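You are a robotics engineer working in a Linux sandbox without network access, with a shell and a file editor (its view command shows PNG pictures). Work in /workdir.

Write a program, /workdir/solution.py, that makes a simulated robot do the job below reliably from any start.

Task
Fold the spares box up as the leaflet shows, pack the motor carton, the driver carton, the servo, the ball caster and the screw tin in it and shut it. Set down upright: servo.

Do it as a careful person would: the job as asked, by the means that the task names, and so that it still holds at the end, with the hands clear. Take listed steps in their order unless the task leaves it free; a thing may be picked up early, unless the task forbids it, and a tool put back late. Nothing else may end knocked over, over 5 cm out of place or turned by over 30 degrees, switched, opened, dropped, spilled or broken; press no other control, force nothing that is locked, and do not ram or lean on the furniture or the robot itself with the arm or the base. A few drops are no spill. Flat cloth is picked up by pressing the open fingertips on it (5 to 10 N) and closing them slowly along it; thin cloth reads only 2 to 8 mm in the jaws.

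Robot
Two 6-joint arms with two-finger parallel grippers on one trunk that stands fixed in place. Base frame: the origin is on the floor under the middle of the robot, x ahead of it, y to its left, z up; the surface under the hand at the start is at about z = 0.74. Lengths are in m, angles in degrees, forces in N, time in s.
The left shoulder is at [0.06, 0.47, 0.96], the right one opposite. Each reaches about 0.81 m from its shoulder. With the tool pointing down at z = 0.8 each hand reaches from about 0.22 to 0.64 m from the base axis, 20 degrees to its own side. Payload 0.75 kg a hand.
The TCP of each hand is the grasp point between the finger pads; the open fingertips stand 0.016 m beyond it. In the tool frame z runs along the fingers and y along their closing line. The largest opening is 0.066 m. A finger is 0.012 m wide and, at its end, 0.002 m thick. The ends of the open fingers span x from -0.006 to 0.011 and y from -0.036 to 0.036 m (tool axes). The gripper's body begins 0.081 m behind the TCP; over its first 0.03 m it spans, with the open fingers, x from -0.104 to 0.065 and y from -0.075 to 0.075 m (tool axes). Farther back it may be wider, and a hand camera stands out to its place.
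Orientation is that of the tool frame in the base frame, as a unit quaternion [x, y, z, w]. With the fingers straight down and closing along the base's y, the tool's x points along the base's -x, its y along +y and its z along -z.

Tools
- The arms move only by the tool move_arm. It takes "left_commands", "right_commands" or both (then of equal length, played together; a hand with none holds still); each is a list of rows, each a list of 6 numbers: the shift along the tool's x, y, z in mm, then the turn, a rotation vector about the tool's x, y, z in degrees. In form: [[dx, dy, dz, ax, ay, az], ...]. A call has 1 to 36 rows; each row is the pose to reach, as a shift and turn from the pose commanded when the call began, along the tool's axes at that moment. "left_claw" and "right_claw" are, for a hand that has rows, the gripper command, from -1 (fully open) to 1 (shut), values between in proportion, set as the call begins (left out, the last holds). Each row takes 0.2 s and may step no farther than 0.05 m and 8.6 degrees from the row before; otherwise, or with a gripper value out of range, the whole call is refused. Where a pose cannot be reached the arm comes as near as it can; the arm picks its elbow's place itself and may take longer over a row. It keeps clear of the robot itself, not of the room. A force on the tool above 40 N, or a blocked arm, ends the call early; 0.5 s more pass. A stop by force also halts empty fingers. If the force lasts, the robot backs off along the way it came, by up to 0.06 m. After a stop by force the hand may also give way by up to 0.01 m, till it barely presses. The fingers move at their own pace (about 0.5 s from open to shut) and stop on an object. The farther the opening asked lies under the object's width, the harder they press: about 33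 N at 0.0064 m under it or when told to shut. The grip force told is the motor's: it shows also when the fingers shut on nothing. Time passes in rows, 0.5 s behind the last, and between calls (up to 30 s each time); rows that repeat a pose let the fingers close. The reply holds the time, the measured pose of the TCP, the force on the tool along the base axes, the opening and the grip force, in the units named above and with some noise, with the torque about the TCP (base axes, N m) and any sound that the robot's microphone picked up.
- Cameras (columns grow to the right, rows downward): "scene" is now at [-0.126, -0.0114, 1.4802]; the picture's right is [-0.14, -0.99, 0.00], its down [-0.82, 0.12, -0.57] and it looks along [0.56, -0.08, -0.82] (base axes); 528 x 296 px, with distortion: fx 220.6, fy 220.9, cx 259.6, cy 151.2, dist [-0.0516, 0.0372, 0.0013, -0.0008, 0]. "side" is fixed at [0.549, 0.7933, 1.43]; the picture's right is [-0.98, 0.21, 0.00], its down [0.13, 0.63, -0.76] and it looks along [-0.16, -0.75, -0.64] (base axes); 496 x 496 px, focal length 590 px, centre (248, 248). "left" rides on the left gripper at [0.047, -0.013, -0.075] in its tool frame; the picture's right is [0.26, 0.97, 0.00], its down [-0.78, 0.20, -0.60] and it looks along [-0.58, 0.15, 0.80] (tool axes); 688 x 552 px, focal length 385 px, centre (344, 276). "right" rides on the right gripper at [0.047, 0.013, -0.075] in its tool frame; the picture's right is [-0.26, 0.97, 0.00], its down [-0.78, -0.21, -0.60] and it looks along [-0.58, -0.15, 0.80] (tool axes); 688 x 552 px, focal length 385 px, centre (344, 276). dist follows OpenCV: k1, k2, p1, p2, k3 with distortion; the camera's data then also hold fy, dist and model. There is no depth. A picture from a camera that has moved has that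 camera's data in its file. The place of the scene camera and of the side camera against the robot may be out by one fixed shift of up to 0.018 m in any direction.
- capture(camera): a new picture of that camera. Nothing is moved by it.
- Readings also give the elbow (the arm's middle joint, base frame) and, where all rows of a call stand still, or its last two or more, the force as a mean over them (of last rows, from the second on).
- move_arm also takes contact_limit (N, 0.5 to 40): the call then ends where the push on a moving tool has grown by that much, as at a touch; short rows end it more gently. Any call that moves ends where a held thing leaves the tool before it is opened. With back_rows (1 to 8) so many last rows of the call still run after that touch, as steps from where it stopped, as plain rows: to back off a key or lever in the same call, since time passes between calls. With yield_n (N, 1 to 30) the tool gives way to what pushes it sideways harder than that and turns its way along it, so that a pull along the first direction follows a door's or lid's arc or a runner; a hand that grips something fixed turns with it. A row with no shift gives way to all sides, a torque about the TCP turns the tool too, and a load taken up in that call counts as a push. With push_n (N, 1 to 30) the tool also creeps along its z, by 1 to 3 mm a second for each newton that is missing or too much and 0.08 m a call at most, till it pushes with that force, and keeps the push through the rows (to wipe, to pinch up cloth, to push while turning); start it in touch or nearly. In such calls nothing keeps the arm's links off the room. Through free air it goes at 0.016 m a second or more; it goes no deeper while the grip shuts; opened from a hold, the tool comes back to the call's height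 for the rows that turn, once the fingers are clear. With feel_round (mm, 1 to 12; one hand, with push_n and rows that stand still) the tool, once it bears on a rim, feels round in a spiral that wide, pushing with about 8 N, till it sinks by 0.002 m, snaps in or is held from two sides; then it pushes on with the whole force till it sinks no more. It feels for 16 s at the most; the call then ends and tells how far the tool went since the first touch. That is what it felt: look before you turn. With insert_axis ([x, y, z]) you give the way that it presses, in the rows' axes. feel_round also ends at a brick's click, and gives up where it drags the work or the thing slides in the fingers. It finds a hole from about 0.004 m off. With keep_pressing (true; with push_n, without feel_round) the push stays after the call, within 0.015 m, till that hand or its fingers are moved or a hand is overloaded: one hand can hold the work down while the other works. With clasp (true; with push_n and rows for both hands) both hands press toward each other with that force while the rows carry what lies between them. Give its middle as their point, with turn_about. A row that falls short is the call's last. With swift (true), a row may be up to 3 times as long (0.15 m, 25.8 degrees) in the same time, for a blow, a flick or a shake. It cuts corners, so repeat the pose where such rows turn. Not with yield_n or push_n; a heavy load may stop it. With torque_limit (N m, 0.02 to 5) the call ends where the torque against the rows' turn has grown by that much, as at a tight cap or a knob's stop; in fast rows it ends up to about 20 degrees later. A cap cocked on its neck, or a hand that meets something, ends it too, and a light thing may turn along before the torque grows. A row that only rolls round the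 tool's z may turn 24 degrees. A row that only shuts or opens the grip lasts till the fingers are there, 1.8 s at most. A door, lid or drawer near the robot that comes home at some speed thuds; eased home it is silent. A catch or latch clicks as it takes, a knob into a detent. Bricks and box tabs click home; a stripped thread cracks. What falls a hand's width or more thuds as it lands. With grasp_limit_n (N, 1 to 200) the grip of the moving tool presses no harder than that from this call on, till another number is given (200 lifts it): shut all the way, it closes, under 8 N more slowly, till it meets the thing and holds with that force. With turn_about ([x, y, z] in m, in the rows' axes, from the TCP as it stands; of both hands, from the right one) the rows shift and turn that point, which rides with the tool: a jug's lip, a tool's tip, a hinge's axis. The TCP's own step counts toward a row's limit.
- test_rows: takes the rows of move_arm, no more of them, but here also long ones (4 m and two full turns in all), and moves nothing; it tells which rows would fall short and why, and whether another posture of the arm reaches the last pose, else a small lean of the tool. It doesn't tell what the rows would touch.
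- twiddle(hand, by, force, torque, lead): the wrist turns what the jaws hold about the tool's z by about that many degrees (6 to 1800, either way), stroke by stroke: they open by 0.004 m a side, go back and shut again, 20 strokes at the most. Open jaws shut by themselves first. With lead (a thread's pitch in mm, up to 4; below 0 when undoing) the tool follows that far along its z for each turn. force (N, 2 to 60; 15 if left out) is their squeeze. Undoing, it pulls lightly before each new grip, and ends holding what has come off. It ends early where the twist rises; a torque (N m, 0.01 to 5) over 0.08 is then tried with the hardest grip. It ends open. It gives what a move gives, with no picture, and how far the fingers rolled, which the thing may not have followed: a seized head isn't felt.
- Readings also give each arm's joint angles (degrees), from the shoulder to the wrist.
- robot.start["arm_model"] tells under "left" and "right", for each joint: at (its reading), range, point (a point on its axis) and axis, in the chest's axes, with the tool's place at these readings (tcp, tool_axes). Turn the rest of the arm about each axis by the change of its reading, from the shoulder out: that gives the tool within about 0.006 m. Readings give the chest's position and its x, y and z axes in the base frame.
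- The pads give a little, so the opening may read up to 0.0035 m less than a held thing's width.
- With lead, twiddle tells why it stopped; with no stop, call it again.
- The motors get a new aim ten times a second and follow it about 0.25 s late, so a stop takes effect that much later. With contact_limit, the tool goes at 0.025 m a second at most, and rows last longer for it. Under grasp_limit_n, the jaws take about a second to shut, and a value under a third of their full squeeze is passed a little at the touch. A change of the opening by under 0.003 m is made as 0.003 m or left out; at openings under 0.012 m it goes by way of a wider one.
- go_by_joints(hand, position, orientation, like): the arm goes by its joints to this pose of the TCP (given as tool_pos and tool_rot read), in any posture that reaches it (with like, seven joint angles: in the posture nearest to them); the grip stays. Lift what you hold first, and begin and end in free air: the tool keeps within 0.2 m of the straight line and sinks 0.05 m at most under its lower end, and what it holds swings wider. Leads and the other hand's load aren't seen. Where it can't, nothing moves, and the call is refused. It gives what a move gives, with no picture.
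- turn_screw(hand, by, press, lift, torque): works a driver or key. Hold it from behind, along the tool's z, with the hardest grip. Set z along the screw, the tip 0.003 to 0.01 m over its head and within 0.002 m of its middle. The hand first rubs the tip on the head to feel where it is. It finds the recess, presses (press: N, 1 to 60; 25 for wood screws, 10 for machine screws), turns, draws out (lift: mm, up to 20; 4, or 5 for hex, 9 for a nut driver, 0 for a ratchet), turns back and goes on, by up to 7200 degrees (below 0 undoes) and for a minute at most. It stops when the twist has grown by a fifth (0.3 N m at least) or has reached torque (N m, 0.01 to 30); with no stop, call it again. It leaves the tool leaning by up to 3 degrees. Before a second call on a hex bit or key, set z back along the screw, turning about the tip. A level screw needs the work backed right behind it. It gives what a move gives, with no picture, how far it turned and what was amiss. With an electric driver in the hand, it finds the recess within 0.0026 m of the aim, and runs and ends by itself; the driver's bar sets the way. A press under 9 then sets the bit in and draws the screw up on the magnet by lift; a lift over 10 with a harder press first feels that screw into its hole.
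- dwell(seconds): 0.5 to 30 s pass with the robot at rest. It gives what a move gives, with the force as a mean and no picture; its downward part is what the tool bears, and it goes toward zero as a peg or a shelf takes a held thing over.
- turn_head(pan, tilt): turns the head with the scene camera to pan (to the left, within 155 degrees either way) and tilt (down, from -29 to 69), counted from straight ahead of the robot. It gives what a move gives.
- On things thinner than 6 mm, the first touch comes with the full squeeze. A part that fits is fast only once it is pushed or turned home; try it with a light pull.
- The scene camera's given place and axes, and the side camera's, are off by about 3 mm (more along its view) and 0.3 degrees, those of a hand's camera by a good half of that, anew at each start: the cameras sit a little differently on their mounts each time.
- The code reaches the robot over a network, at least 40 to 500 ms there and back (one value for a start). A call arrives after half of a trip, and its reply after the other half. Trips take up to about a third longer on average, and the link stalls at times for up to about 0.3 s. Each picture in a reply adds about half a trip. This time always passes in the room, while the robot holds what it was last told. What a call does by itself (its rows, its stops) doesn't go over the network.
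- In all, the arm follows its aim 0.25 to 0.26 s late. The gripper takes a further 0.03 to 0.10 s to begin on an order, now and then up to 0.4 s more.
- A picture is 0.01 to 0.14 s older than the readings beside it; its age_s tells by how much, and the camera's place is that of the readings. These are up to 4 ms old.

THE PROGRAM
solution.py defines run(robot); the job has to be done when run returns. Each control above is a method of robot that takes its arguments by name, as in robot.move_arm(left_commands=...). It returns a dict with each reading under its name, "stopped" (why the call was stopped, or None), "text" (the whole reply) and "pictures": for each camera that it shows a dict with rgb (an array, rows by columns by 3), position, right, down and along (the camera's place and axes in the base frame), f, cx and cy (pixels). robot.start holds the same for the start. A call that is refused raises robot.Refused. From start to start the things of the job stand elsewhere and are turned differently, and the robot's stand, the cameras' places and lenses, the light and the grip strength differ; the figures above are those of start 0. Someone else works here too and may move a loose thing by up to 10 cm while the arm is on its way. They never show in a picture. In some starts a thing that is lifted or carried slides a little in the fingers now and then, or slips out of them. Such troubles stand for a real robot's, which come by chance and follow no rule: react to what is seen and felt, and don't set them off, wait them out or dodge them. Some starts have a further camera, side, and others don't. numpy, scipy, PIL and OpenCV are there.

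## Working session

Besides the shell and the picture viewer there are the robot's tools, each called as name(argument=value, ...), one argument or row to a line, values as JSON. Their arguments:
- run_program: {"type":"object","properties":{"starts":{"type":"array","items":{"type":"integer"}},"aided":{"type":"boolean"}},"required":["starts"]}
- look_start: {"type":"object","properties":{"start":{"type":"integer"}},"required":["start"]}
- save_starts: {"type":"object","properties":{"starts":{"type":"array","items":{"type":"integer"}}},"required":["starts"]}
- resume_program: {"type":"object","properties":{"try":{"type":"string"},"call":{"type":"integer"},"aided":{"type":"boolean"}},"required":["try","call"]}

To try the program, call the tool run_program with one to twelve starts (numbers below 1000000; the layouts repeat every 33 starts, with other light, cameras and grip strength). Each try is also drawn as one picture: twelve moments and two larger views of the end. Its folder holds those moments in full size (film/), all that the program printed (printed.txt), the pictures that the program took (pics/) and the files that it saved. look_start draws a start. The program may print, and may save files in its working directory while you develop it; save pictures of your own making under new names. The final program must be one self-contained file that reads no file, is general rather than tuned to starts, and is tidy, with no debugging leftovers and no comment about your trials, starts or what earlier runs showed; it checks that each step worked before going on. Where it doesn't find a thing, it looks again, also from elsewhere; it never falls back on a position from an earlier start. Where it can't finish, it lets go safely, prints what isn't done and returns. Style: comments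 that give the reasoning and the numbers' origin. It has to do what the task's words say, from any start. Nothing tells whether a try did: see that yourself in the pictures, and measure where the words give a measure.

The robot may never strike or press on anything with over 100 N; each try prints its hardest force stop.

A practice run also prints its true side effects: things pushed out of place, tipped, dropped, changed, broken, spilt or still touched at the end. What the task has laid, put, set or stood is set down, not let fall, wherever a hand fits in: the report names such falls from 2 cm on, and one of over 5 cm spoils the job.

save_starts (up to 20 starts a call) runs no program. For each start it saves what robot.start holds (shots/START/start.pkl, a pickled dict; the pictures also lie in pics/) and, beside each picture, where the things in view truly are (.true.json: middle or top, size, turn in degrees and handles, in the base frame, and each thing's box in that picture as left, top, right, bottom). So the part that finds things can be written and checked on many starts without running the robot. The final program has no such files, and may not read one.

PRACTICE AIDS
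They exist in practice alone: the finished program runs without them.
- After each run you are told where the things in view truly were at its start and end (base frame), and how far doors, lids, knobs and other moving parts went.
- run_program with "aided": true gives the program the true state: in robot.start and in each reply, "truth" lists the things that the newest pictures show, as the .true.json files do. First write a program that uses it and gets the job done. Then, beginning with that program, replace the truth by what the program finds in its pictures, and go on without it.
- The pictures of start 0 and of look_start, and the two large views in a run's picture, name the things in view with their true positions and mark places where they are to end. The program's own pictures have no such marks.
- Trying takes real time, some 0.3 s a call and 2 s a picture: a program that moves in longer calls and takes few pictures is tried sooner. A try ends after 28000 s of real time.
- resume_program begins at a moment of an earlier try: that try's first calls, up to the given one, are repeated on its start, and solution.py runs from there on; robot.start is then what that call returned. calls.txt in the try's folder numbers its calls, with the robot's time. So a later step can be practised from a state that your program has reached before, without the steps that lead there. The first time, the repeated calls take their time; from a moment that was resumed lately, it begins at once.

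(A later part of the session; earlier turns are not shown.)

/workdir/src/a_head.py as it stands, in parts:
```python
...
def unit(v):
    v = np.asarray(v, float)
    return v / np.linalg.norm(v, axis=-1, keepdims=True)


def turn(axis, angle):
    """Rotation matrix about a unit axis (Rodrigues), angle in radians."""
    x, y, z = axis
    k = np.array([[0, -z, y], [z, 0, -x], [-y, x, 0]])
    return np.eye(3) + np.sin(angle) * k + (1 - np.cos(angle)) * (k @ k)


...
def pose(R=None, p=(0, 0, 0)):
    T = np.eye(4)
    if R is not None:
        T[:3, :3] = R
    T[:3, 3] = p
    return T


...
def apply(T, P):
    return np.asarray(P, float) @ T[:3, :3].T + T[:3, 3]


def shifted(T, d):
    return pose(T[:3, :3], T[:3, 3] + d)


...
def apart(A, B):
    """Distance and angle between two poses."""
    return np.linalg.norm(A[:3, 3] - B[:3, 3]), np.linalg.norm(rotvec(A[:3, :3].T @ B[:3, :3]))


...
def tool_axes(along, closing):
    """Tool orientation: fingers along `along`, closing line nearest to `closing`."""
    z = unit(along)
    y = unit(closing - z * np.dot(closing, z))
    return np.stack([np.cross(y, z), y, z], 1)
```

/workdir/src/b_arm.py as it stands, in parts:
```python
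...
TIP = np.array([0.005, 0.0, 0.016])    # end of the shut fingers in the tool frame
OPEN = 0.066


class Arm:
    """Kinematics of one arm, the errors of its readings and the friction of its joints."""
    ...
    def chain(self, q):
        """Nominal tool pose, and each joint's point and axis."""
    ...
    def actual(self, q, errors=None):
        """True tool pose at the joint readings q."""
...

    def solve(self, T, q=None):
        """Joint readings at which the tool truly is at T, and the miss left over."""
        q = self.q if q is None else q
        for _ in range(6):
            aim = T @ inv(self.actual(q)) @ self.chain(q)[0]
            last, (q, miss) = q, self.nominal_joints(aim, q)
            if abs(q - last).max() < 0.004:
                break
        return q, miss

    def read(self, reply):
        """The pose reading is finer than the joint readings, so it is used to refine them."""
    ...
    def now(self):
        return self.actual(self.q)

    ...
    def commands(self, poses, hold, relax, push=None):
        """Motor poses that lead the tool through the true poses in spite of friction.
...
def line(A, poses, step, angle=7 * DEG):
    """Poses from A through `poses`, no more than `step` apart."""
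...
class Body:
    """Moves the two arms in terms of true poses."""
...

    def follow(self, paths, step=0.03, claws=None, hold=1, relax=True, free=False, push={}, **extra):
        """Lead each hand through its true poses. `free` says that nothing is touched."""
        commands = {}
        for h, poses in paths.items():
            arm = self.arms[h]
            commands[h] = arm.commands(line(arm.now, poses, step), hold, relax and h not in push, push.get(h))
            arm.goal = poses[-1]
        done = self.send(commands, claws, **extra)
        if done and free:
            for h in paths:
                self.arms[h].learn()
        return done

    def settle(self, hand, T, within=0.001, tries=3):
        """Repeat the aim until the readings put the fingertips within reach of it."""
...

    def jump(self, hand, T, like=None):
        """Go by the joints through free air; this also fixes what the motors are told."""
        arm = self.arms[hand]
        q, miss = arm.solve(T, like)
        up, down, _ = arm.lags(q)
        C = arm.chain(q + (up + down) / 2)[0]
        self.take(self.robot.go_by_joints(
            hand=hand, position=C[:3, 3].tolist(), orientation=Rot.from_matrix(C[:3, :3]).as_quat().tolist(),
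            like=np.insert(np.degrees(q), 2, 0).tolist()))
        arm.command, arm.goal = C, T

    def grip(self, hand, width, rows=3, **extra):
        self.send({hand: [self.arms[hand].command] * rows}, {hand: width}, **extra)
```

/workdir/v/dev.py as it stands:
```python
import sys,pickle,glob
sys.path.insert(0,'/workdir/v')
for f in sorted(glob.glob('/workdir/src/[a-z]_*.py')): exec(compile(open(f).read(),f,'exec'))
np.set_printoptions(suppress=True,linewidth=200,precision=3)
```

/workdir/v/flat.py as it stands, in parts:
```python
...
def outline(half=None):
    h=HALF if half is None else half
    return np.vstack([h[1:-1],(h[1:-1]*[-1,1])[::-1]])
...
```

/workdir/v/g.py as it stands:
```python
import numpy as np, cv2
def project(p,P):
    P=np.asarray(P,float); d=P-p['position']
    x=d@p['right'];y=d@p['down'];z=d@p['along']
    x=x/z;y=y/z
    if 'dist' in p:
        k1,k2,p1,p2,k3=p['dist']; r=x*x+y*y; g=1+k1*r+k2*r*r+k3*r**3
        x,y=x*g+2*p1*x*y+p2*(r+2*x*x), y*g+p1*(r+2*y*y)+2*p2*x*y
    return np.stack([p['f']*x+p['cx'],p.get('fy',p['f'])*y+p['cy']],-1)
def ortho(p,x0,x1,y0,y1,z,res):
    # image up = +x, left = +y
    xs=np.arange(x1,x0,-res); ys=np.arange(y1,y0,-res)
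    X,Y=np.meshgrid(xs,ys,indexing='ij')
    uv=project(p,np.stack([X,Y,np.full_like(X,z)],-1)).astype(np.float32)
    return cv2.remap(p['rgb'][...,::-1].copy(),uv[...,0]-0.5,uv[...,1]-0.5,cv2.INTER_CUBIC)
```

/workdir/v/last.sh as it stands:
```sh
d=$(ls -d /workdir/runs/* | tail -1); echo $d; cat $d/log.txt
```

View /workdir/pics/t.png

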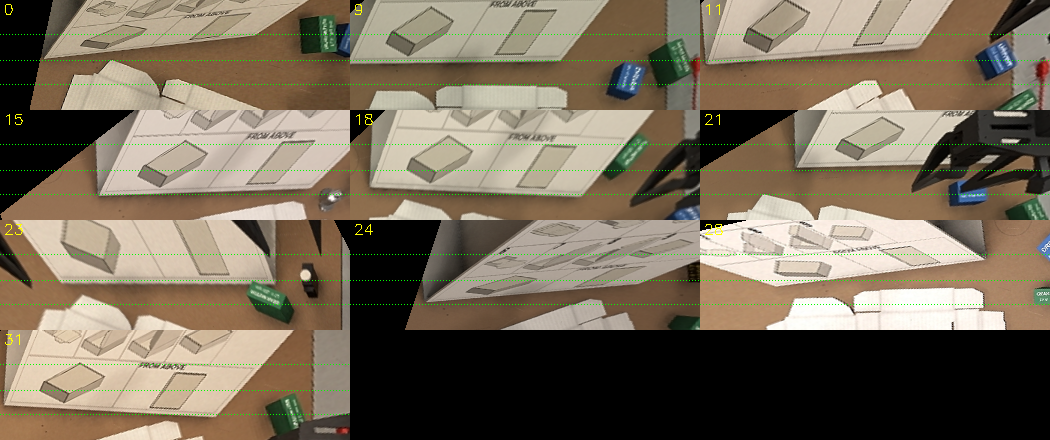

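```bash
cd /workdir
cat > src/c_box.py <<'E'


# ---------------------------------------------------------------- the blank

# Box frame, in mm: origin under the middle of the floor, u across towards the side wall
# that is far from the robot, v towards the lid, z up. Sizes were measured on the blank.
CARD = 3.0
U, V, Z = np.eye(3)
NEAR, FAR, FRONT, REAR = -1, 1, -1, 1


def mirrored(half):
    return half + [(-u, v) for u, v in reversed(half)]


def blank():
    """Each panel's parent, a point of its crease, its way out from there and its outline."""
    panels = {
        "floor": (None, (0, 0), V, mirrored([(91.5, -76.5), (91.5, 76.5)])),
        "front": ("floor", (0, -76.5), -V, mirrored([(94.3, -121.5), (94.3, -76.5)])),
        "rim": ("front", (0, -121.5), -V, mirrored([(89.9, -128.5), (90, -121.5)])),
        "inner": ("rim", (0, -128.5), -V, mirrored([(33, -171.7), (35, -175), (67, -175), (69, -171.7),
                                                    (87.3, -171.7), (89.9, -128.5)])),
        "back": ("floor", (0, 76.5), V, mirrored([(92.5, 76.5), (92.5, 121.7)])),
        "lid": ("back", (0, 121.7), V, mirrored([(88.2, 121.7), (88.2, 265)])),
        "flap": ("lid", (0, 265), V, mirrored([(82.7, 265), (70.7, 302)])),
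    }
    for s in (NEAR, FAR):
        def flip(points):
            return [(s * u, v) for u, v in points[::s]]
        panels["side", s] = ("floor", (91.5 * s, 0), s * U,
                             flip([(91.5, -74.3), (137.5, -74.3), (137.5, 74.3), (91.5, 74.3)]))
        panels["ear", s, FRONT] = (("side", s), (115 * s, -73.5), -V, flip(
            [(95.7, -132.3), (125.5, -132.3), (136, -112.3), (136, -73.5), (95.7, -73.5)]))
        panels["ear", s, REAR] = (("side", s), (115 * s, 73.5), V, flip(
            [(95.2, 73.5), (135.7, 73.5), (135.7, 106), (125.7, 126.2), (95.2, 126.2)]))
        panels["wing", s] = ("lid", (87 * s, 200), s * U, flip(
            [(87, 128), (95, 129.8), (103, 135), (110, 143), (117, 154), (124.7, 167.5),
             (124.7, 243.8), (87, 258.5)]))
    return panels


PANELS = blank()
CREASES = list(PANELS)[1:]


def fold(angles):
    """Where each panel of the flat blank goes (4 x 4, mm) at these crease angles (degrees)."""
    frames = {"floor": np.eye(4)}
    for name in CREASES:
        parent, point, out, _ = PANELS[name]
        R = turn(np.cross(out, Z), angles.get(name, 0) * DEG)
        p = np.r_[point, CARD / 2]
        frames[name] = frames[parent] @ pose(R, p - R @ p)
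    return frames
E
cat > v/chk.py <<'E'
from dev import *
from scipy.spatial import cKDTree
def _box(x,y,z,d=8):
    g=[np.linspace(a,b,max(2,int((b-a)/d)+1)) for a,b in (x,y,z)]
    P=np.stack(np.meshgrid(*g,indexing='ij'),-1).reshape(-1,3)
    on=np.any([(P[:,i]==g[i][0])|(P[:,i]==g[i][-1]) for i in range(3)],0)
    return P[on]
BODY=np.vstack([_box((-35,35),(-78,78),(-112,-75)),_box((-120,-55),(-22,22),(-150,-95)),_box((-55,-35),(-15,15),(-150,-112)),_box((40,65),(-28,28),(-100,-78)),_box((-30,30),(-30,30),(-200,-112))])
def fingers(w):
    P=[]
    for z in np.arange(16,-76,-4.):
        k=min((16-z)/76,1)
        for x in np.linspace(-6-28*k,11+17*k,4):
            for y in (0,2+26*k):
                P+=[(x,w/2+y,z),(x,-w/2-y,z)]
    return np.array(P)
def cloud(arm,q,w):
    T=arm.actual(q);_,pts,_=arm.chain(q)
    F=apply(T,fingers(w*1000)/1000);Bd=apply(T,BODY/1000)
    links=np.vstack([np.linspace(pts[4],pts[2],25),np.linspace(pts[2],pts[1],20)])
    return F,Bd,links
def panel_dist(P,name,frames):
    Q=apply(inv(frames[name]),P);poly=np.array(PANELS[name][3],np.float32)
    a=poly;b=np.roll(poly,-1,0);d=b-a
    t=np.clip(((Q[:,None,:2]-a)*d).sum(2)/(d*d).sum(1),0,1);e=np.linalg.norm(Q[:,None,:2]-a-t[...,None]*d,axis=2).min(1)
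    x,y=Q[:,0:1],Q[:,1:2];ins=(((a[:,1]>y)!=(b[:,1]>y))&(x<d[:,0]*(y-a[:,1])/np.where(d[:,1]==0,1e-9,d[:,1])+a[:,0])).sum(1)%2==1
    return np.hypot(np.where(ins,0,e),np.maximum(abs(Q[:,2]-1.5)-1.5,0))
def nm(n): return n if isinstance(n,str) else {-1:'n',1:'f'}[n[1]]+({'side':'S','wing':'W'}.get(n[0]) or {-1:'FE',1:'BE'}[n[2]])
def clearances(arms,qs,ws,B,angles,hands=HANDS,leaf=0.545):
    out={};C={h:cloud(arms[h],qs[h],ws[h]) for h in qs};fr=fold(angles)
    for h in hands:
        F,Bd,L=C[h];A=np.vstack([F,Bd]);k=h[0]+':';q=qs[h];a=arms[h]
        out[k+'table']=min(Bd[:,2].min(),L[:,2].min()-0.035)*1000-740
        m=(A[:,1]>-0.15)&(A[:,1]<0.45)&(A[:,2]<1.02)
        if m.any(): out[k+'leaf']=((leaf+(A[m,2]-.74)*.555-A[m,0])*0.875).min()*1000
        out[k+'plat']=np.hypot(np.maximum(A[:,0]-.175,0),np.maximum(A[:,2]-.833,0)).min()*1000
        out[k+'wristdeg']=abs(q[4])/DEG; out[k+'limdeg']=np.minimum(q-a.limits[:,0],a.limits[:,1]-q).min()/DEG
        out[k+'elbowdeg']=(q[2]-a.limits[2,0])/DEG
        Pb=apply(inv(B),Bd)*1000;Pf=apply(inv(B),F)*1000
        for n in PANELS:
            out[k+'body-'+nm(n)]=panel_dist(Pb,n,fr).min(); out[k+'fing-'+nm(n)]=panel_dist(Pf,n,fr).min()
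    if len(C)==2:
        l,r=C['left'],C['right'];tl,tr=cKDTree(np.vstack(l[:2])),cKDTree(np.vstack(r[:2]))
        out['hands']=1000*min(tl.query(np.vstack(r[:2]))[0].min(),tl.query(r[2])[0].min()-.035,tr.query(l[2])[0].min()-.035,cKDTree(l[2]).query(r[2])[0].min()-.07)
    return out
def brief(out,lim=15):
    return ' '.join('%s=%.0f'%(k,v) for k,v in out.items() if v<(6 if 'fing-' in k else 10 if 'elbow' in k else lim))
def merge(a,b):
    for k,v in b.items(): a[k]=min(a.get(k,1e9),v)
    return a
E
cat > /tmp/t.py <<'E'
import sys; sys.path.insert(0,'/workdir/v')
from chk import *
st=pickle.load(open('/workdir/shots/15/start.pkl','rb'))
for h in HANDS:
    a=Arm(st,h);_,p,_=a.chain(a.q0);print(np.linalg.norm(p[4]-a.home[:3,3]),apply(inv(a.home),p[4]),np.linalg.norm(p[2]-p[1]),np.linalg.norm(p[4]-p[2]))
    print(a.mount.round(3))
E
python3 /tmp/t.py
```

```text
0.19972047967096412 [-0.   0.  -0.2] 0.3058871687403706 0.2999200226727119
[[ 0.256 -0.776 -0.577  0.047]
 [ 0.967  0.205  0.153 -0.013]
 [ 0.    -0.597  0.802 -0.075]
 [ 0.     0.     0.     1.   ]]
0.19970650965854847 [-0.  -0.  -0.2] 0.30581581057885165 0.3000152829440526
[[-0.256 -0.776 -0.577  0.047]
 [ 0.967 -0.205 -0.153  0.013]
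 [ 0.    -0.597  0.802 -0.075]
 [ 0.     0.     0.     1.   ]]
```

```bash
cd /workdir; python3 - <<'E'
s=open('src/b_arm.py').read()
s=s.replace('''    def solve(self, T, q=None):''','''    def posture(self, T):
        """Joints for T with the elbow up and the wrist bent down, in closed form."""
        centre = T[:3, 3] - WRIST * T[:3, 2]
        q = np.r_[self.q0[0], 0.3, 1.1, 0, 0, 0]
        for _ in range(12):
            _, points, axes = self.chain(q)
            J = np.cross(axes[:3], points[4] - points[:3]).T
            step = np.linalg.solve(J.T @ J + 1e-4 * np.eye(3), J.T @ (centre - points[4]))
            q[:3] = np.clip(q[:3] + np.clip(step, -0.5, 0.5), *self.limits[:3].T)
        C, _, axes = self.chain(q)
        F = np.stack([axes[3], axes[4], np.cross(axes[3], axes[4])], 1)
        q[3:] = Rot.from_matrix(F.T @ T[:3, :3] @ C[:3, :3].T @ F).as_euler("XYX")
        q[5] *= np.sign(axes[3] @ axes[5])
        return np.clip(q, *self.limits.T)

    def solve(self, T, q=None):''')
s=s.replace('''OPEN = 0.066
''','''OPEN = 0.066
WRIST = 0.2             # from the TCP back to where the three wrist axes meet
''')
s=s.replace('''    def jump(self, hand, T, like=None):''','''    def jump(self, hand, T):''').replace("q, miss = arm.solve(T, like)","q, miss = arm.solve(T, arm.posture(T))")
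s=s.replace("commands[h] = arm.commands(line(arm.now, poses, step), hold,","commands[h] = arm.commands(line(arm.goal if onward else arm.now, poses, step), hold,")
s=s.replace("free=False, push={}, **extra)","free=False, push={}, onward=False, **extra)")
open('src/b_arm.py','w').write(s)
E
cat > src/f_fold.py <<'E'


# ---------------------------------------------------------------- folding

def lean(du=0.0, dv=0.0):
    """Direction of the fingers when the hand leans over towards +u and +v (degrees)."""
    return -unit([np.tan(du * DEG), np.tan(dv * DEG), 1])


def about(T, point, axis, angle):
    R = turn(unit(axis), angle * DEG)
    return pose(R, point - R @ point) @ T


def fingertip(side, width):
    """End of one finger's pad in the tool frame."""
    return TIP + (0, side * width / 2, 0)


class Folder(Body):
    """The steps that turn the blank into a box. self.box is its pose, self.angles its creases."""

    def at(self, p, along, closing, tip=TIP):
        """Tool pose that puts `tip` on the point p (mm); all directions in the box frame."""
        R = self.box[:3, :3] @ tool_axes(along, closing)
        return pose(R, apply(self.box, np.divide(p, 1000)) - R @ tip)

    def where(self, hand, tip=TIP):
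        return apply(inv(self.box) @ self.arms[hand].now, tip) * 1000

    def spot(self, panel, point, angle=None):
        """A point of the flat blank where it is now, or with that panel folded to `angle`."""
        angles = self.angles if angle is None else {**self.angles, panel: angle}
        return apply(fold(angles)[panel], point)

    def rise(self, hand, height=0.11):
        T = self.arms[hand].now
        lift = TABLE + height - apply(T, TIP)[2]
        if lift > 0.005:
            self.follow({hand: [shifted(T, UP * lift)]}, hold=0, relax=False)

    def park(self, hand):
        side = self.arms[hand].side
        self.rise(hand)
        self.jump(hand, pose(tool_axes([0.15, -0.15 * side, -1], np.array([0.6 * side, 0.8, 0])),
                             [0.33, 0.33 * side, 0.97]))

    def come(self, hand, T, width, height=0.11, **extra):
        """Cross over at a safe height, then come straight down to T."""
        self.rise(hand, height)
        self.jump(hand, shifted(T, UP * max(0, TABLE + height - apply(T, TIP)[2])))
        self.follow({hand: [T]}, claws={hand: width}, free=True, grasp_limit_n=200)

    def pin(self, hand, point, along, closing, force=10):
        """Hold the card down on the table with the shut fingers."""
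        self.come(hand, self.at([*point, 14], along, closing), 0)
        self.follow({hand: [self.at([*point, 6], along, closing)]}, push={hand: -UP * force})

    def slide(self, hand, point, place):
        """Slide the blank to a place (x, y, turn) under the two open fingertips."""
        goal = pose(turn(UP, place[2] * DEG), (*place[:2], TABLE))
        for _ in range(3):
            gap, twisted = apart(self.box, goal)
            if gap < 0.007 and twisted < 2.5 * DEG:
                break
            T = self.at([*point, CARD], -Z, U * self.arms[hand].side)
            self.come(hand, shifted(T, UP * 0.01), OPEN)
            self.follow({hand: [T]}, step=0.004, push={hand: -UP * 5})
            self.follow({hand: [goal @ inv(self.box) @ T]}, step=0.015, push={hand: -UP * 4}, hold=2)
            self.rise(hand)
            self.look()

    def pinch(self, crease, out, length, closing, roll=44):
        """Bend a short panel up from flat: one finger holds its parent down, the other
        presses on its edge, and the hand rolls about the first."""
        hand = "left"
        arm, side = self.arms[hand], np.sign(closing @ out)
        width = min(OPEN, (length + 13) / 1000)
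        slant = 2.2 / (length + 10)     # the outer finger reaches down beside the card
        inside = np.r_[crease, CARD] - 8 * out
        T = self.at(inside, -Z - slant * out, closing, fingertip(-side, width))
        self.come(hand, shifted(T, UP * 0.011), width)
        self.settle(hand, shifted(T, UP * 0.007))
        self.follow({hand: [T]}, step=0.004, push={hand: -UP * 4})
        self.grip(hand, 0, rows=6, grasp_limit_n=5)
        self.follow({hand: [T]}, step=0.004, push={hand: -UP * 14})
        self.grip(hand, 0, grasp_limit_n=8)
        pivot, axis = apply(arm.now, fingertip(-side, arm.width)), self.box[:3, :3] @ np.cross(out, Z)
        turns = [about(arm.now, pivot, axis, a) for a in np.r_[np.arange(1, 8), np.linspace(8, roll, 8)]]
        self.follow({hand: turns}, step=0.004, push={hand: -UP * 14})
        self.note("pinched", hand)
        self.follow({hand: [shifted(arm.now, UP * 0.006)]}, claws={hand: OPEN}, grasp_limit_n=200)
        self.rise(hand)

    def tip_side(self, s, roll=55):
        """Take the raised rear ear by its edges and tip the side wall up with it."""
        hand = "left"
        arm = self.arms[hand]
        T = self.at([115.5 * s, 98.5, 4.5], -Z, U)
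        self.come(hand, shifted(T, UP * 0.011), 0.056)
        self.settle(hand, T)
        self.grip(hand, 0, rows=4)
        T, crease, axis = arm.now, apply(self.box, [0.0915 * s, 0, 0.0015]), -s * self.box[:3, 1]
        self.follow({hand: [about(T, crease, axis, a) for a in np.linspace(0, roll, 10)[1:]]},
                    step=0.004, push={hand: -UP * 3})
        self.note("tipped", hand)
        self.follow({hand: [about(T, crease, axis, a) for a in np.linspace(roll, 0.42 * roll, 5)[1:]]}, step=0.008)
        self.grip(hand, 0.056)
        self.follow({hand: [shifted(arm.now, -arm.now[:3, 2] * 0.07)]})
        self.rise(hand)

    def crease_side(self, s, to=152):
        """Push the side wall over far beyond upright, so that it springs back to upright."""
        hand, side = "left", ("side", s)
        along = lean(14 * s, 12)

        def tip(angle, off=0):
            # The finger's flank takes the edge until the wall stands, then its end takes the face.
            edge = self.spot(side, [137.5 * s, 55, -2], angle)
            down = edge - self.spot(side, [127.5 * s, 55, -2], max(angle, 88)) - (
                edge - self.spot(side, [137.5 * s, 55, -2], max(angle, 88)))
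            return self.at(edge - down + s * U * (off + np.interp(angle, [60, 110], [2, 0])), along, U)

        start = self.angles[side]
        self.come(hand, tip(start, 9), 0)
        self.follow({hand: [tip(a) for a in np.linspace(start, to, 16)]}, step=0.008)
        self.note("over", hand)
        self.take(self.robot.dwell(seconds=30))
        self.note("held", hand)
        self.follow({hand: [tip(a) for a in np.linspace(to, 75, 6)]}, step=0.015, onward=True, hold=0)
        self.rise(hand)

    def crease_ear(self, hand, s, e, along, closing, to=135):
        """Sweep the ear of a standing side wall round, well past its place."""
        ear = ("ear", s, e)

        def tip(angle, off=0):
            return self.at(self.spot(ear, [120.5 * s, 103.5 * e, CARD / 2 - off], angle), along, closing)

        start = self.angles[ear]
        self.come(hand, tip(start, 22), 0)
        self.follow({hand: [tip(a, np.interp(a, [start, start + 30], [18, 0])) for a in np.linspace(start, to, 14)]}, step=0.01)
        self.note("ear", hand)
        self.take(self.robot.dwell(seconds=20))
        self.follow({hand: [tip(a, 8) for a in np.linspace(to, 70, 5)]}, step=0.015, hold=0)
        self.rise(hand)
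E
cat > v/x2.py <<'E'
from chk import *
from flat import true_box
import traceback
NAMES={'front wall':'front','wall top':'rim','inner wall':'inner','left side':('side',-1),'right side':('side',1),'left front ear':('ear',-1,-1),'right front ear':('ear',1,-1),'left back ear':('ear',-1,1),'right back ear':('ear',1,1),'back wall':'back','lid':'lid','lid flap':'flap','left lid wing':('wing',-1),'right lid wing':('wing',1)}
QUIET=('clock','left_','right_','chest','head pan','left joints allow','right joints allow','stops so far')
class X(Folder):
    def __init__(s,robot,check=True):
        s.f=open('log.txt','w',buffering=1);s.n=-1;s.shots=[];s.angles={};s.tang={};s.things={};s.cl={};s.check=check;s.box=None
        st=pickle.load(open('/workdir/shots/15/start.pkl','rb'))
        s.robot=robot;s.arms={h:Arm(st,h) for h in HANDS}
        E=pickle.load(open('/workdir/v/err15.pkl','rb'))
        for h in HANDS: s.arms[h].errors=E[h]
        r=robot.start
        if 'left_tool_pos' not in r: r=robot.dwell(seconds=0.5)
        s.take(r)
        for a in s.arms.values():
            if r['clock']>0: a.command=a.chain(a.q)[0]
            a.goal=a.now
        s.look()
    def truth(s,r):
        for t in r.get('truth',[]):
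            s.things[t['name']]=t
            if 'now' in t and t['name'][11:] in NAMES: s.tang[NAMES[t['name'][11:]]]=t['now']
        s.fresh=r.get('truth',[])
    def take(s,r):
        s.n+=1;s.truth(r)
        for l in r['text'].split('\n'):
            if not l.startswith(QUIET): print('   #',l[:200],file=s.f)
        return Body.take(s,r)
    def tbox(s):
        b=s.things['spares box'];A=[(0,0)];B=[b['centre'][:2]];yaw=b['yaw']
        piv={'front wall':(0,-.0765),'back wall':(0,.0765),'left side':(-.0915,0),'right side':(.0915,0)}
        for t in s.fresh:
            if t['name'][11:] in piv and 'pivot' in t: A.append(piv[t['name'][11:]]);B.append(t['pivot'][:2])
        A=np.array(A,float);B=np.array(B);a=A-A.mean(0);b=B-B.mean(0)
        if np.ptp(A,axis=0).max()>0.1: yaw=(np.degrees(np.arctan2((a[:,0]*b[:,1]-a[:,1]*b[:,0]).sum(),(a*b).sum()))+yaw)/2
        R=turn(UP,yaw*DEG);return pose(R,[*(B.mean(0)-R[:2,:2]@A.mean(0)),TABLE])
    def cap(s,*cams):
        for c in cams:
            r=s.robot.capture(camera=c);s.n+=1;s.truth(r)
            s.shots.append(dict(n=s.n,cam=c,pic=r['pictures'][c],q={h:s.arms[h].q for h in HANDS},w={h:s.arms[h].width for h in HANDS},truth=s.fresh,ang=dict(s.tang),things=dict(s.things)))
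    def look(s):
        if s.box is not None or 'spares box' not in s.things or not s.fresh: s.cap('scene')
        s.box=s.tbox();s.angles={**{n:0 for n in CREASES},**s.tang}
    def follow(s,paths,**k):
        if s.check:
            for h,P in paths.items():
                a=s.arms[h];q=a.q;w=k.get('claws',{}).get(h,a.width) if k.get('claws') else a.width
                for T in P[::-3][::-1]:
                    q,_=a.solve(T,q);qs={g:s.arms[g].q for g in HANDS};qs[h]=q;ws={g:s.arms[g].width for g in HANDS};ws[h]=w
                    merge(s.cl,clearances(s.arms,qs,ws,s.box,s.tang,[h]))
        return Folder.follow(s,paths,**k)
    def note(s,tag,h=None):
        b=s.things['spares box'];o='(%.3f %.3f %.0f%s)'%(*b['centre'][:2],b['yaw'],' t%s'%b['tilt'] if b['tilt'] else '')
        if h: a=s.arms[h];o+=' tip%s F%s w%.0f'%(s.where(h).round().astype(int).tolist(),a.force.round().astype(int).tolist(),a.width*1000)
        last=getattr(s,'last',{})
        print(s.n,tag,o,' '.join('%s=%.0f'%(nm(k),v) for k,v in s.tang.items() if abs(v-last.get(k,0))>0.9),file=s.f)
        s.last={k:(v if abs(v-last.get(k,0))>0.9 else last.get(k,0)) for k,v in s.tang.items()}
    def done(s,tag,skip=()):
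        s.look();s.note(tag)
        t=brief({k:v for k,v in s.cl.items() if 'fing-' not in k or not any(k.endswith('-'+x) for x in ('floor',)+tuple(skip))});s.cl={}
        if t: print('      near:',t,file=s.f)
    def save(s): pickle.dump(s.shots,open('shots.pkl','wb'))
def runner(f):
    def run(robot):
        e=X(robot)
        try: f(e)
        except Exception: print(traceback.format_exc()[-600:],file=e.f)
        e.save()
    return run
E
cat > /tmp/t.py <<'E'
import sys; sys.path.insert(0,'/workdir/v')
from chk import *
st=pickle.load(open('/workdir/shots/15/start.pkl','rb'))
class D(Folder):
    def __init__(s): s.arms={h:Arm(st,h) for h in HANDS};s.angles={}
d=D()
def place(x,y,a): d.box=pose(turn(UP,a*DEG),[x,y,TABLE])
def test(tag,ws={},**P):
    qs={};ms=''
    for h,T in P.items():
        a=d.arms[h];qs[h],m=a.solve(T,a.posture(T))
        if m>0.001: ms+=' MISS %s %.0f'%(h,m*1000)
    c=clearances(d.arms,qs,{h:ws.get(h,0) for h in P},d.box,d.angles,list(P))
    print(tag,ms,' '.join(h[0]+str(np.degrees(q).round().astype(int).tolist()) for h,q in qs.items()),'hands=%.0f'%c.get('hands',999),brief(c))
if __name__=='__main__':
    place(0.345,0.16,0)
    pin=d.at([-10,-55,6],lean(0,-45),-U)
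    d.angles={('side',1):25}
    test('fs0',left=d.at([144,55,12],lean(14,12),U),right=pin)
    d.angles={('side',1):146}
    test('fs1',left=d.at([62,55,24],lean(14,12),U),right=pin)
    d.angles={('side',1):85}
    for cl in (U,V,-V): test('fbe0',left=d.at([120,103,30],lean(0,12),cl),right=pin);test('fbe1',left=d.at([70,52,30],lean(0,12),cl),right=pin)
    pin=d.at([-10,55,6],lean(0,35),U)
    for cl in (-U,V,-V): test('ffe0',right=d.at([120,-103,30],lean(0,-25),cl),left=pin);test('ffe1',right=d.at([70,-52,30],lean(0,-25),cl),left=pin)
E
cp /tmp/t.py v/dry.py; python3 v/dry.py
```

```text
fs0  l[24, 50, 71, 18, 69, -75] r[57, 53, 76, 66, 25, -89] hands=106 l:leaf=-0 r:fing-floor=0
fs1  l[29, 36, 94, 20, 58, -75] r[57, 53, 76, 66, 25, -89] hands=56 l:fing-fS=0 r:fing-floor=0
fbe0  l[22, 33, 98, 16, 45, -78] r[57, 53, 76, 66, 25, -89] hands=99 r:fing-floor=0
fbe1  l[32, 30, 104, 16, 41, -70] r[57, 53, 76, 66, 25, -89] hands=36 r:fing-floor=0
fbe0  l[22, 33, 98, 16, 46, 11] r[57, 53, 76, 66, 25, -89] hands=124 r:fing-floor=0
fbe1  l[31, 30, 104, 16, 41, 19] r[57, 53, 76, 66, 25, -89] hands=54 l:fing-fS=6 r:fing-floor=0
fbe0  l[22, 32, 100, 16, 44, -169] r[57, 53, 76, 66, 25, -89] hands=118 l:limdeg=6 r:fing-floor=0
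fbe1  l[31, 29, 106, 16, 40, -161] r[57, 53, 76, 66, 25, -89] hands=50 l:limdeg=14 r:fing-floor=0
ffe0  r[47, 69, 29, 19, 64, -48] l[26, 27, 130, 80, 31, -137] hands=102 r:limdeg=1 l:fing-floor=0
ffe1  MISS right 55 r[54, 70, 19, 16, 67, -40] l[26, 27, 130, 80, 31, -137] hands=54 r:limdeg=0 l:fing-floor=0
ffe0  r[47, 69, 29, 19, 64, 41] l[26, 27, 130, 80, 31, -137] hands=119 r:limdeg=1 l:fing-floor=0
ffe1  MISS right 49 r[54, 70, 20, 16, 66, 50] l[26, 27, 130, 80, 31, -137] hands=51 r:limdeg=0 l:fing-floor=0
ffe0  r[47, 66, 36, 19, 60, -140] l[26, 27, 130, 80, 31, -137] hands=113 r:limdeg=4 r:fing-fFE=5 l:fing-floor=0
ffe1  MISS right 2 r[54, 70, 28, 16, 62, -131] l[26, 27, 130, 80, 31, -137] hands=46 r:limdeg=0 l:fing-floor=0
```

```bash
cd /workdir; python3 - <<'E'
s=open('src/f_fold.py').read()
s=s.replace('''        self.note("tipped", hand)
''','''        self.take(self.robot.dwell(seconds=25))
        self.note("tipped", hand)
''')
s=s.replace("along = lean(14 * s, 12)","along = lean(8 * s, 12)")
s=s.replace('''            edge = self.spot(side, [137.5 * s, 55, -2], angle)
            down = edge - self.spot(side, [127.5 * s, 55, -2], max(angle, 88)) - (
                edge - self.spot(side, [137.5 * s, 55, -2], max(angle, 88)))
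            return self.at(edge - down + s * U * (off + np.interp(angle, [60, 110], [2, 0])), along, U)
''','''            edge = self.spot(side, [137.5 * s, 55, -2], angle)
            down = fold({side: max(angle, 88)})[side][:3, 0] * -10 * s
            return self.at(edge + down + s * U * (off + np.interp(angle, [60, 110], [1, 0])), along, U)
''')
open('src/f_fold.py','w').write(s)
E
cat > solution.py <<'E'
import sys; sys.path.insert(0,'/workdir/v')
from x2 import *
def job(e):
    e.park('left'); e.park('right'); e.take(e.robot.turn_head(pan=20,tilt=60)); e.done('start')
    for s,place in ((FAR,(0.35,0.16,0)),(NEAR,(0.42,0.16,4))):
        e.slide('left',(0,40),place); e.done('slid')
        e.pinch((114*s,73.5),V,52.7,-s*V); e.done('ear',('nS','fS','nBE','fBE','back','nW','fW'))
        e.tip_side(s); e.done('tip',('nS','fS','nBE','fBE'))
        e.pin('right',(0,-58),lean(0,-43),-U); e.look()
        e.crease_side(s); e.park('right'); e.done('side',('nS','fS'))
    e.cap('side')
    e.slide('left',(0,10),(0.385,0.15,0)); e.done('slid')
    e.pin('right',(0,-125),lean(0,-40),-U,8); e.look()
    for s in (NEAR,FAR):
        for k in (FRONT,REAR):
            e.crease_ear('left',s,k,lean(0,10),U); e.done('ear',('nFE','fFE','nBE','fBE'))
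    e.park('right')
    e.pinch((0,-121.5),-V,50.2,V); e.done('inner',('front','rim','inner'))
    e.cap('side')
run=runner(job)
E
```

```text
(no output)
```

run_program(
  starts=[15],
  aided=true,
)

```text
start 15: the program ran to its end; ended at 311 s after 122 calls; force stops 1, the hardest at 40 N; side effects: none; picture: runs/026_start15/film.png
truly, at the start (base frame, m): spares box middle [0.398, 0.004, 0.741], turned 11.0 degrees; motor carton middle [0.591, -0.226, 0.755], turned -20.0 degrees; spares box inside top [0.398, 0.006, 0.743], turned 11.0 degrees; driver carton middle [0.447, -0.222, 0.749], turned -128.0 degrees; servo middle [0.388, -0.228, 0.755], turned -94.0 degrees; ball caster middle [0.555, -0.151, 0.751], turned -4.0 degrees; screw tin middle [0.309, -0.207, 0.75], turned -152.0 degrees; spares box back wall middle [0.38, 0.102, 0.741], turned to -0.0 degrees (shut 90.0, open 0.0); spares box left side middle [0.286, -0.017, 0.741], turned to 0.0 degrees (shut 90.0, open 0.0); spares box left back ear middle [0.268, 0.08, 0.741], turned to 0.0 degrees (shut 90.0, open 0.0); spares box front wall middle [0.417, -0.093, 0.741], turned to -0.0 degrees (shut 90.0, open 0.0); spares box right side middle [0.511, 0.026, 0.741], turned to 0.0 degrees (shut 90.0, open 0.0); spares box left front ear middle [0.305, -0.117, 0.741], turned to -0.0 degrees (shut 90.0, open 0.0); spares box lid middle [0.363, 0.194, 0.741], turned to 0.0 degrees (shut 90.0, open 0.0); spares box right back ear middle [0.492, 0.123, 0.741], turned to 0.0 degrees (shut 90.0, open 0.0); spares box wall top middle [0.422, -0.119, 0.741], turned to -0.0 degrees (shut 90.0, open 0.0)
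truly, at the end (base frame, m): spares box middle [0.392, 0.147, 0.742], turned -4.0 degrees; motor carton middle [0.591, -0.226, 0.755], turned -20.0 degrees; spares box inside top [0.392, 0.148, 0.743], turned -4.0 degrees; driver carton middle [0.447, -0.222, 0.749], turned -128.0 degrees; servo middle [0.388, -0.228, 0.755], turned -94.0 degrees; ball caster middle [0.555, -0.151, 0.751], turned -4.0 degrees; screw tin middle [0.309, -0.207, 0.75], turned -152.0 degrees; spares box right side middle [0.489, 0.14, 0.763], turned to 75.4 degrees (shut 90.0, open 0.0); spares box back wall middle [0.399, 0.246, 0.742], turned to 0.0 degrees (shut 90.0, open 0.0); spares box left side middle [0.281, 0.155, 0.753], turned to 29.8 degrees (shut 90.0, open 0.0); spares box front wall middle [0.385, 0.048, 0.742], turned to 0.1 degrees (shut 90.0, open 0.0); spares box right back ear middle [0.492, 0.238, 0.764], turned to 9.5 degrees (shut 90.0, open 0.0); spares box left back ear middle [0.293, 0.251, 0.76], turned to 20.5 degrees (shut 90.0, open 0.0); spares box right front ear middle [0.482, 0.038, 0.763], turned to -0.9 degrees (shut 90.0, open 0.0); spares box wall top middle [0.383, 0.022, 0.742], turned to -0.1 degrees (shut 90.0, open 0.0); spares box left front ear middle [0.274, 0.053, 0.753], turned to 0.5 degrees (shut 90.0, open 0.0)
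truly, parts that move: spares box back wall turns from 90 (shut) to 0 (open) degrees: -0 at the start, -6.4 to 0.2 on the way, 0 at the end; spares box left side turns from 90 (shut) to 0 (open) degrees: 0 at the start, -0.1 to 54.9 on the way, 29.8 at the end; spares box left back ear turns from 90 (shut) to 0 (open) degrees: 0 at the start, 0 to 51.2 on the way, 20.5 at the end; spares box front wall turns from 90 (shut) to 0 (open) degrees: -0 at the start, -0 to 1.6 on the way, 0.1 at the end; spares box right side turns from 90 (shut) to 0 (open) degrees: 0 at the start, 0 to 129.2 on the way, 75.4 at the end; spares box left front ear turns from 90 (shut) to 0 (open) degrees: -0 at the start, -0 to 1.4 on the way, 0.5 at the end; spares box lid turns from 90 (shut) to 0 (open) degrees: 0 at the start, -0.1 to 0.1 on the way, 0 at the end; spares box right back ear turns from 90 (shut) to 0 (open) degrees: 0 at the start, 0 to 49.5 on the way, 9.5 at the end
stopped: stopped in row 16 (left hand): the force on the tool passed its limit at 40 N (the readings are from after the stop); the commanded pose is now the measured one
```

```bash
cd /workdir; sh v/last.sh
```

```text
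/workdir/runs/026_start15
4 start (0.398 0.004 11) 
17 slid (0.352 0.154 1) 
      near: l:fing-lid=0
25 pinched (0.351 0.155 1) tip[114, 88, 22] F[-11, 14, 23] w55 fBE=50
28 ear (0.351 0.153 1) fBE=20
      near: l:limdeg=14
34 tipped (0.347 0.153 2) tip[101, 101, 19] F[2, -1, 6] w38 fS=53 fBE=12
39 tip (0.344 0.152 2) fS=23 fBE=16
      near: l:table=11 l:body-floor=8 l:body-back=8 l:fing-back=1 l:body-lid=8
46 over (0.341 0.153 4 t1) tip[77, 57, 31] F[12, 1, 5] w0 back=-6 front=2 fS=116 nFE=1
47 held (0.340 0.154 5) tip[68, 55, 28] F[5, 1, 3] w0 back=-0 fS=129 fBE=1 fFE=-1
52 side (0.339 0.150 5) fS=77 fBE=9
      near: l:leaf=12 l:fing-fBE=5
65 slid (0.420 0.156 6) front=0
74 pinched (0.420 0.157 6) tip[-114, 88, 22] F[-7, 12, 25] w56 nBE=51
77 ear (0.420 0.156 6) nBE=22
83 tipped (0.420 0.154 5) tip[-100, 98, 22] F[-6, 2, 10] w38 nS=55 nBE=20
88 tip (0.421 0.155 6) nS=24
      near: l:table=12 l:body-floor=9 l:body-back=9 l:fing-back=1 l:body-lid=9
   # left hand out of reach, approached as far as the arm can: row 4 (row 4: the arm would meet the robot's body; short by 0.003 m and 0.0 degrees)
   # stopped in row 16 (left hand): the force on the tool passed its limit at 40 N (the readings are from after the stop); the commanded pose is now the measured one
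95 over (0.461 0.145 -3) tip[-87, 62, 24] F[6, -5, -7] w0 nS=30 fS=76
96 held (0.461 0.145 -3) tip[-89, 63, 26] F[4, -3, -6] w0 
101 side (0.461 0.144 -3) 
      near: r:limdeg=3 l:plat=1 l:wristdeg=11 l:fing-nBE=5
121 slid (0.392 0.147 -4) 
      near: l:fing-nS=0

              ~~~~~~~~~~~~~~~~~~~~~~~^
        hand=hand, position=C[:3, 3].tolist(), orientation=Rot.from_matrix(C[:3, :3]).as_quat().tolist(),
        ^^^^^^^^^^^^^^^^^^^^^^^^^^^^^^^^^^^^^^^^^^^^^^^^^^^^^^^^^^^^^^^^^^^^^^^^^^^^^^^^^^^^^^^^^^^^^^^^^
        like=np.insert(np.degrees(q), 2, 0).tolist()))
        ^^^^^^^^^^^^^^^^^^^^^^^^^^^^^^^^^^^^^^^^^^^^^
           ~~~~~~~~~~~~^^
Refused: it found no way there; nothing moved
```

```bash
cd /workdir
cat > solution.py <<'E'
import sys; sys.path.insert(0,'/workdir/v')
from x2 import *
def squeeze(e,s,a,roll=47,limit=10,press=12):
    hand='left';arm=e.arms[hand];out=s*U;side=np.sign(U@out)
    T=e.at([(91.5-a)*s,0,CARD],-Z,U,fingertip(-side,OPEN))
    e.come(hand,shifted(T,UP*0.011),OPEN); e.settle(hand,shifted(T,UP*0.007))
    e.follow({hand:[T]},step=0.004,push={hand:-UP*press})
    def lg(t): e.note(t+' in%s'%e.where(hand,fingertip(-side,arm.width)).round().tolist()+' g%.0f'%e.reply['left_grip_force'],hand)
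    e.grip(hand,0,rows=6,grasp_limit_n=limit); lg('shut')
    pivot,axis=apply(arm.now,fingertip(-side,arm.width)),e.box[:3,:3]@np.cross(out,Z)
    R0=arm.now[:3,:3];r0=0
    def P(r,w):
        R=turn(axis,r*DEG)@R0;return pose(R,pivot-R@fingertip(-side,w))
    for r in (10,20,30,40,roll):
        e.follow({hand:[P(x,arm.width) for x in np.linspace(r0,r,4)[1:]]},step=0.004,push={hand:-UP*press},hold=0);r0=r;lg('roll%d'%r)
    return P,lg
def job(e):
    arm=e.arms['left']
    for a in (19,25):
        P,lg=squeeze(e,NEAR,a)
        for w in (0.04,0.032,0.024,0.016):
            if w<arm.width:
                e.follow({'left':[P(47,w)]},claws={'left':w},push={'left':-UP*10},hold=2,grasp_limit_n=20);lg('close%.0f'%(w*1000))
                if arm.width>w+0.006: break
        e.cap('side')
        e.follow({'left':[shifted(P(30,OPEN),UP*0.006)]},claws={'left':OPEN},grasp_limit_n=200)
        e.follow({'left':[shifted(P(0,OPEN),UP*0.01)]});e.rise('left');e.done('off',('nS',))
        if e.angles['side',NEAR]>70: break
run=runner(job)
E
```

```text
(no output)
```

resume_program(
  try="026_start15",
  call=88,
  aided=true,
)

```text
start 15: the program ran to its end; ended at 294 s after 34 calls; force stops 2, the hardest at 44 N; side effects: none; picture: runs/027_start15/film.png
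truly, at the start (base frame, m): spares box middle [0.398, 0.004, 0.741], turned 11.0 degrees; motor carton middle [0.591, -0.226, 0.755], turned -20.0 degrees; spares box inside top [0.398, 0.006, 0.743], turned 11.0 degrees; driver carton middle [0.447, -0.222, 0.749], turned -128.0 degrees; servo middle [0.388, -0.228, 0.755], turned -94.0 degrees; ball caster middle [0.555, -0.151, 0.751], turned -4.0 degrees; screw tin middle [0.309, -0.207, 0.75], turned -152.0 degrees; spares box back wall middle [0.38, 0.102, 0.741], turned to -0.0 degrees (shut 90.0, open 0.0); spares box left side middle [0.286, -0.017, 0.741], turned to 0.0 degrees (shut 90.0, open 0.0); spares box left back ear middle [0.268, 0.08, 0.741], turned to 0.0 degrees (shut 90.0, open 0.0); spares box front wall middle [0.417, -0.093, 0.741], turned to -0.0 degrees (shut 90.0, open 0.0); spares box right side middle [0.511, 0.026, 0.741], turned to 0.0 degrees (shut 90.0, open 0.0); spares box left front ear middle [0.305, -0.117, 0.741], turned to -0.0 degrees (shut 90.0, open 0.0); spares box lid middle [0.363, 0.194, 0.741], turned to 0.0 degrees (shut 90.0, open 0.0); spares box right back ear middle [0.492, 0.123, 0.741], turned to 0.0 degrees (shut 90.0, open 0.0); spares box wall top middle [0.422, -0.119, 0.741], turned to -0.0 degrees (shut 90.0, open 0.0)
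truly, at the end (base frame, m): spares box middle [0.445, 0.15, 0.741], turned 8.0 degrees; motor carton middle [0.591, -0.226, 0.755], turned -20.0 degrees; spares box inside top [0.445, 0.151, 0.743], turned 8.0 degrees; driver carton middle [0.447, -0.222, 0.749], turned -128.0 degrees; servo middle [0.388, -0.228, 0.755], turned -94.0 degrees; ball caster middle [0.555, -0.151, 0.751], turned -4.0 degrees; screw tin middle [0.309, -0.207, 0.75], turned -152.0 degrees; spares box left side middle [0.346, 0.135, 0.763], turned to 68.8 degrees (shut 90.0, open 0.0); spares box left front ear middle [0.361, 0.035, 0.762], turned to -0.9 degrees (shut 90.0, open 0.0); spares box left back ear middle [0.336, 0.233, 0.764], turned to 8.6 degrees (shut 90.0, open 0.0); spares box front wall middle [0.459, 0.051, 0.742], turned to 0.6 degrees (shut 90.0, open 0.0); spares box back wall middle [0.431, 0.248, 0.741], turned to 0.0 degrees (shut 90.0, open 0.0); spares box wall top middle [0.463, 0.026, 0.742], turned to 0.4 degrees (shut 90.0, open 0.0); spares box inner wall middle [0.467, 0.001, 0.742], turned to 0.1 degrees (shut 90.0, open 0.0); spares box right side middle [0.541, 0.164, 0.763], turned to 75.6 degrees (shut 90.0, open 0.0); red plug middle [0.281, -0.33, 0.746], turned -90.0 degrees
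truly, parts that move: spares box back wall turns from 90 (shut) to 0 (open) degrees: -0 at the start, -10.4 to 0.3 on the way, 0 at the end; spares box left side turns from 90 (shut) to 0 (open) degrees: 0 at the start, -0.1 to 137 on the way, 68.8 at the end; spares box left back ear turns from 90 (shut) to 0 (open) degrees: 0 at the start, -2.2 to 51.2 on the way, 8.6 at the end; spares box front wall turns from 90 (shut) to 0 (open) degrees: -0 at the start, -0 to 2.4 on the way, 0.6 at the end; spares box right side turns from 90 (shut) to 0 (open) degrees: 0 at the start, 0 to 129.2 on the way, 75.6 at the end; spares box left front ear turns from 90 (shut) to 0 (open) degrees: -0 at the start, -2.7 to 1.4 on the way, -0.9 at the end; spares box lid turns from 90 (shut) to 0 (open) degrees: 0 at the start, -0.1 to 0.1 on the way, 0 at the end; spares box right back ear turns from 90 (shut) to 0 (open) degrees: 0 at the start, 0 to 49.5 on the way, 9.5 at the end
stopped: stopped in row 3 (left hand): the force on the tool passed its limit at 40 N (the readings are from after the stop); the commanded pose is now the measured one
stopped: stopped in row 2 (left hand): the force on the tool passed its limit at 44 N (the readings are from after the stop); the commanded pose is now the measured one
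```

```bash
cd /workdir; sh v/last.sh; sed -n 84,92p runs/026_start15/calls.txt | cut -c1-150
```

```text
/workdir/runs/027_start15
   # taken
7 shut in[-74.0, 1.0, 3.0] g8 (0.421 0.155 6) tip[-103, 1, 3] F[-6, 9, 18] w57 nBE=20 nS=24 fBE=9 fS=76
8 roll10 in[-77.0, 1.0, 3.0] g9 (0.421 0.155 6) tip[-103, 1, 8] F[-7, 2, 18] w53 nS=38
9 roll20 in[-80.0, 1.0, 3.0] g7 (0.421 0.154 6) tip[-102, 1, 12] F[-13, 9, 18] w48 nS=51
10 roll30 in[-82.0, 0.0, 4.0] g8 (0.425 0.154 6) tip[-100, 0, 14] F[-16, 7, 19] w41 nS=59
11 roll40 in[-79.0, -0.0, 4.0] g9 (0.433 0.155 6) tip[-94, 0, 16] F[-18, 6, 21] w38 nS=64
12 roll47 in[-77.0, -0.0, 4.0] g8 (0.434 0.154 6) tip[-90, 0, 18] F[-19, 7, 23] w37 nS=72
13 close32 in[-75.0, -1.0, 6.0] g13 (0.437 0.154 6) tip[-87, -1, 19] F[-9, 1, 23] w35 nS=73
   # stopped in row 3 (left hand): the force on the tool passed its limit at 40 N (the readings are from after the stop); the commanded pose is now the measured one
14 close24 in[-68.0, -3.0, 4.0] g22 (0.442 0.155 7) tip[-82, -2, 19] F[-19, 10, 29] w41 nS=65
19 off (0.449 0.155 8) nS=39
      near: l:limdeg=13 l:body-floor=14
24 shut in[-78.0, -0.0, 3.0] g6 (0.441 0.153 8) tip[-92, 0, 3] F[2, 4, 15] w26 nS=78
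25 roll10 in[-79.0, 0.0, 3.0] g8 (0.440 0.153 8) tip[-90, 0, 5] F[-7, 4, 14] w22 nS=94
26 roll20 in[-79.0, 0.0, 4.0] g9 (0.440 0.153 8 t1) tip[-90, 1, 8] F[-14, 9, 20] w22 back=-3 nS=102
27 roll30 in[-81.0, 0.0, 6.0] g7 (0.440 0.153 8 t1) tip[-89, 0, 10] F[-16, 10, 23] w19 nBE=20 back=-6 nS=112 front=2
28 roll40 in[-81.0, -1.0, 7.0] g8 (0.442 0.153 8 t2) tip[-87, -1, 12] F[-17, 8, 23] w15 back=-10 nS=122 nFE=-2
29 roll47 in[-85.0, -1.0, 8.0] g10 (0.446 0.152 8) tip[-85, 0, 9] F[-19, 8, 25] w3 nBE=-2 back=0 nS=137
   # stopped in row 2 (left hand): the force on the tool passed its limit at 44 N (the readings are from after the stop); the commanded pose is now the measured one
34 off (0.445 0.150 8) nBE=9 nS=69 nW=1 nFE=-1 front=1
      near: l:table=15 l:limdeg=9 l:body-floor=12
84 227.3 s move_arm
85 228.8 s move_arm
86 230.6 s move_arm
87 231.8 s move_arm
88 232.0 s capture
89 234.5 s go_by_joints
90 236.5 s move_arm
91 237.7 s move_arm
92 237.9 s capture
```

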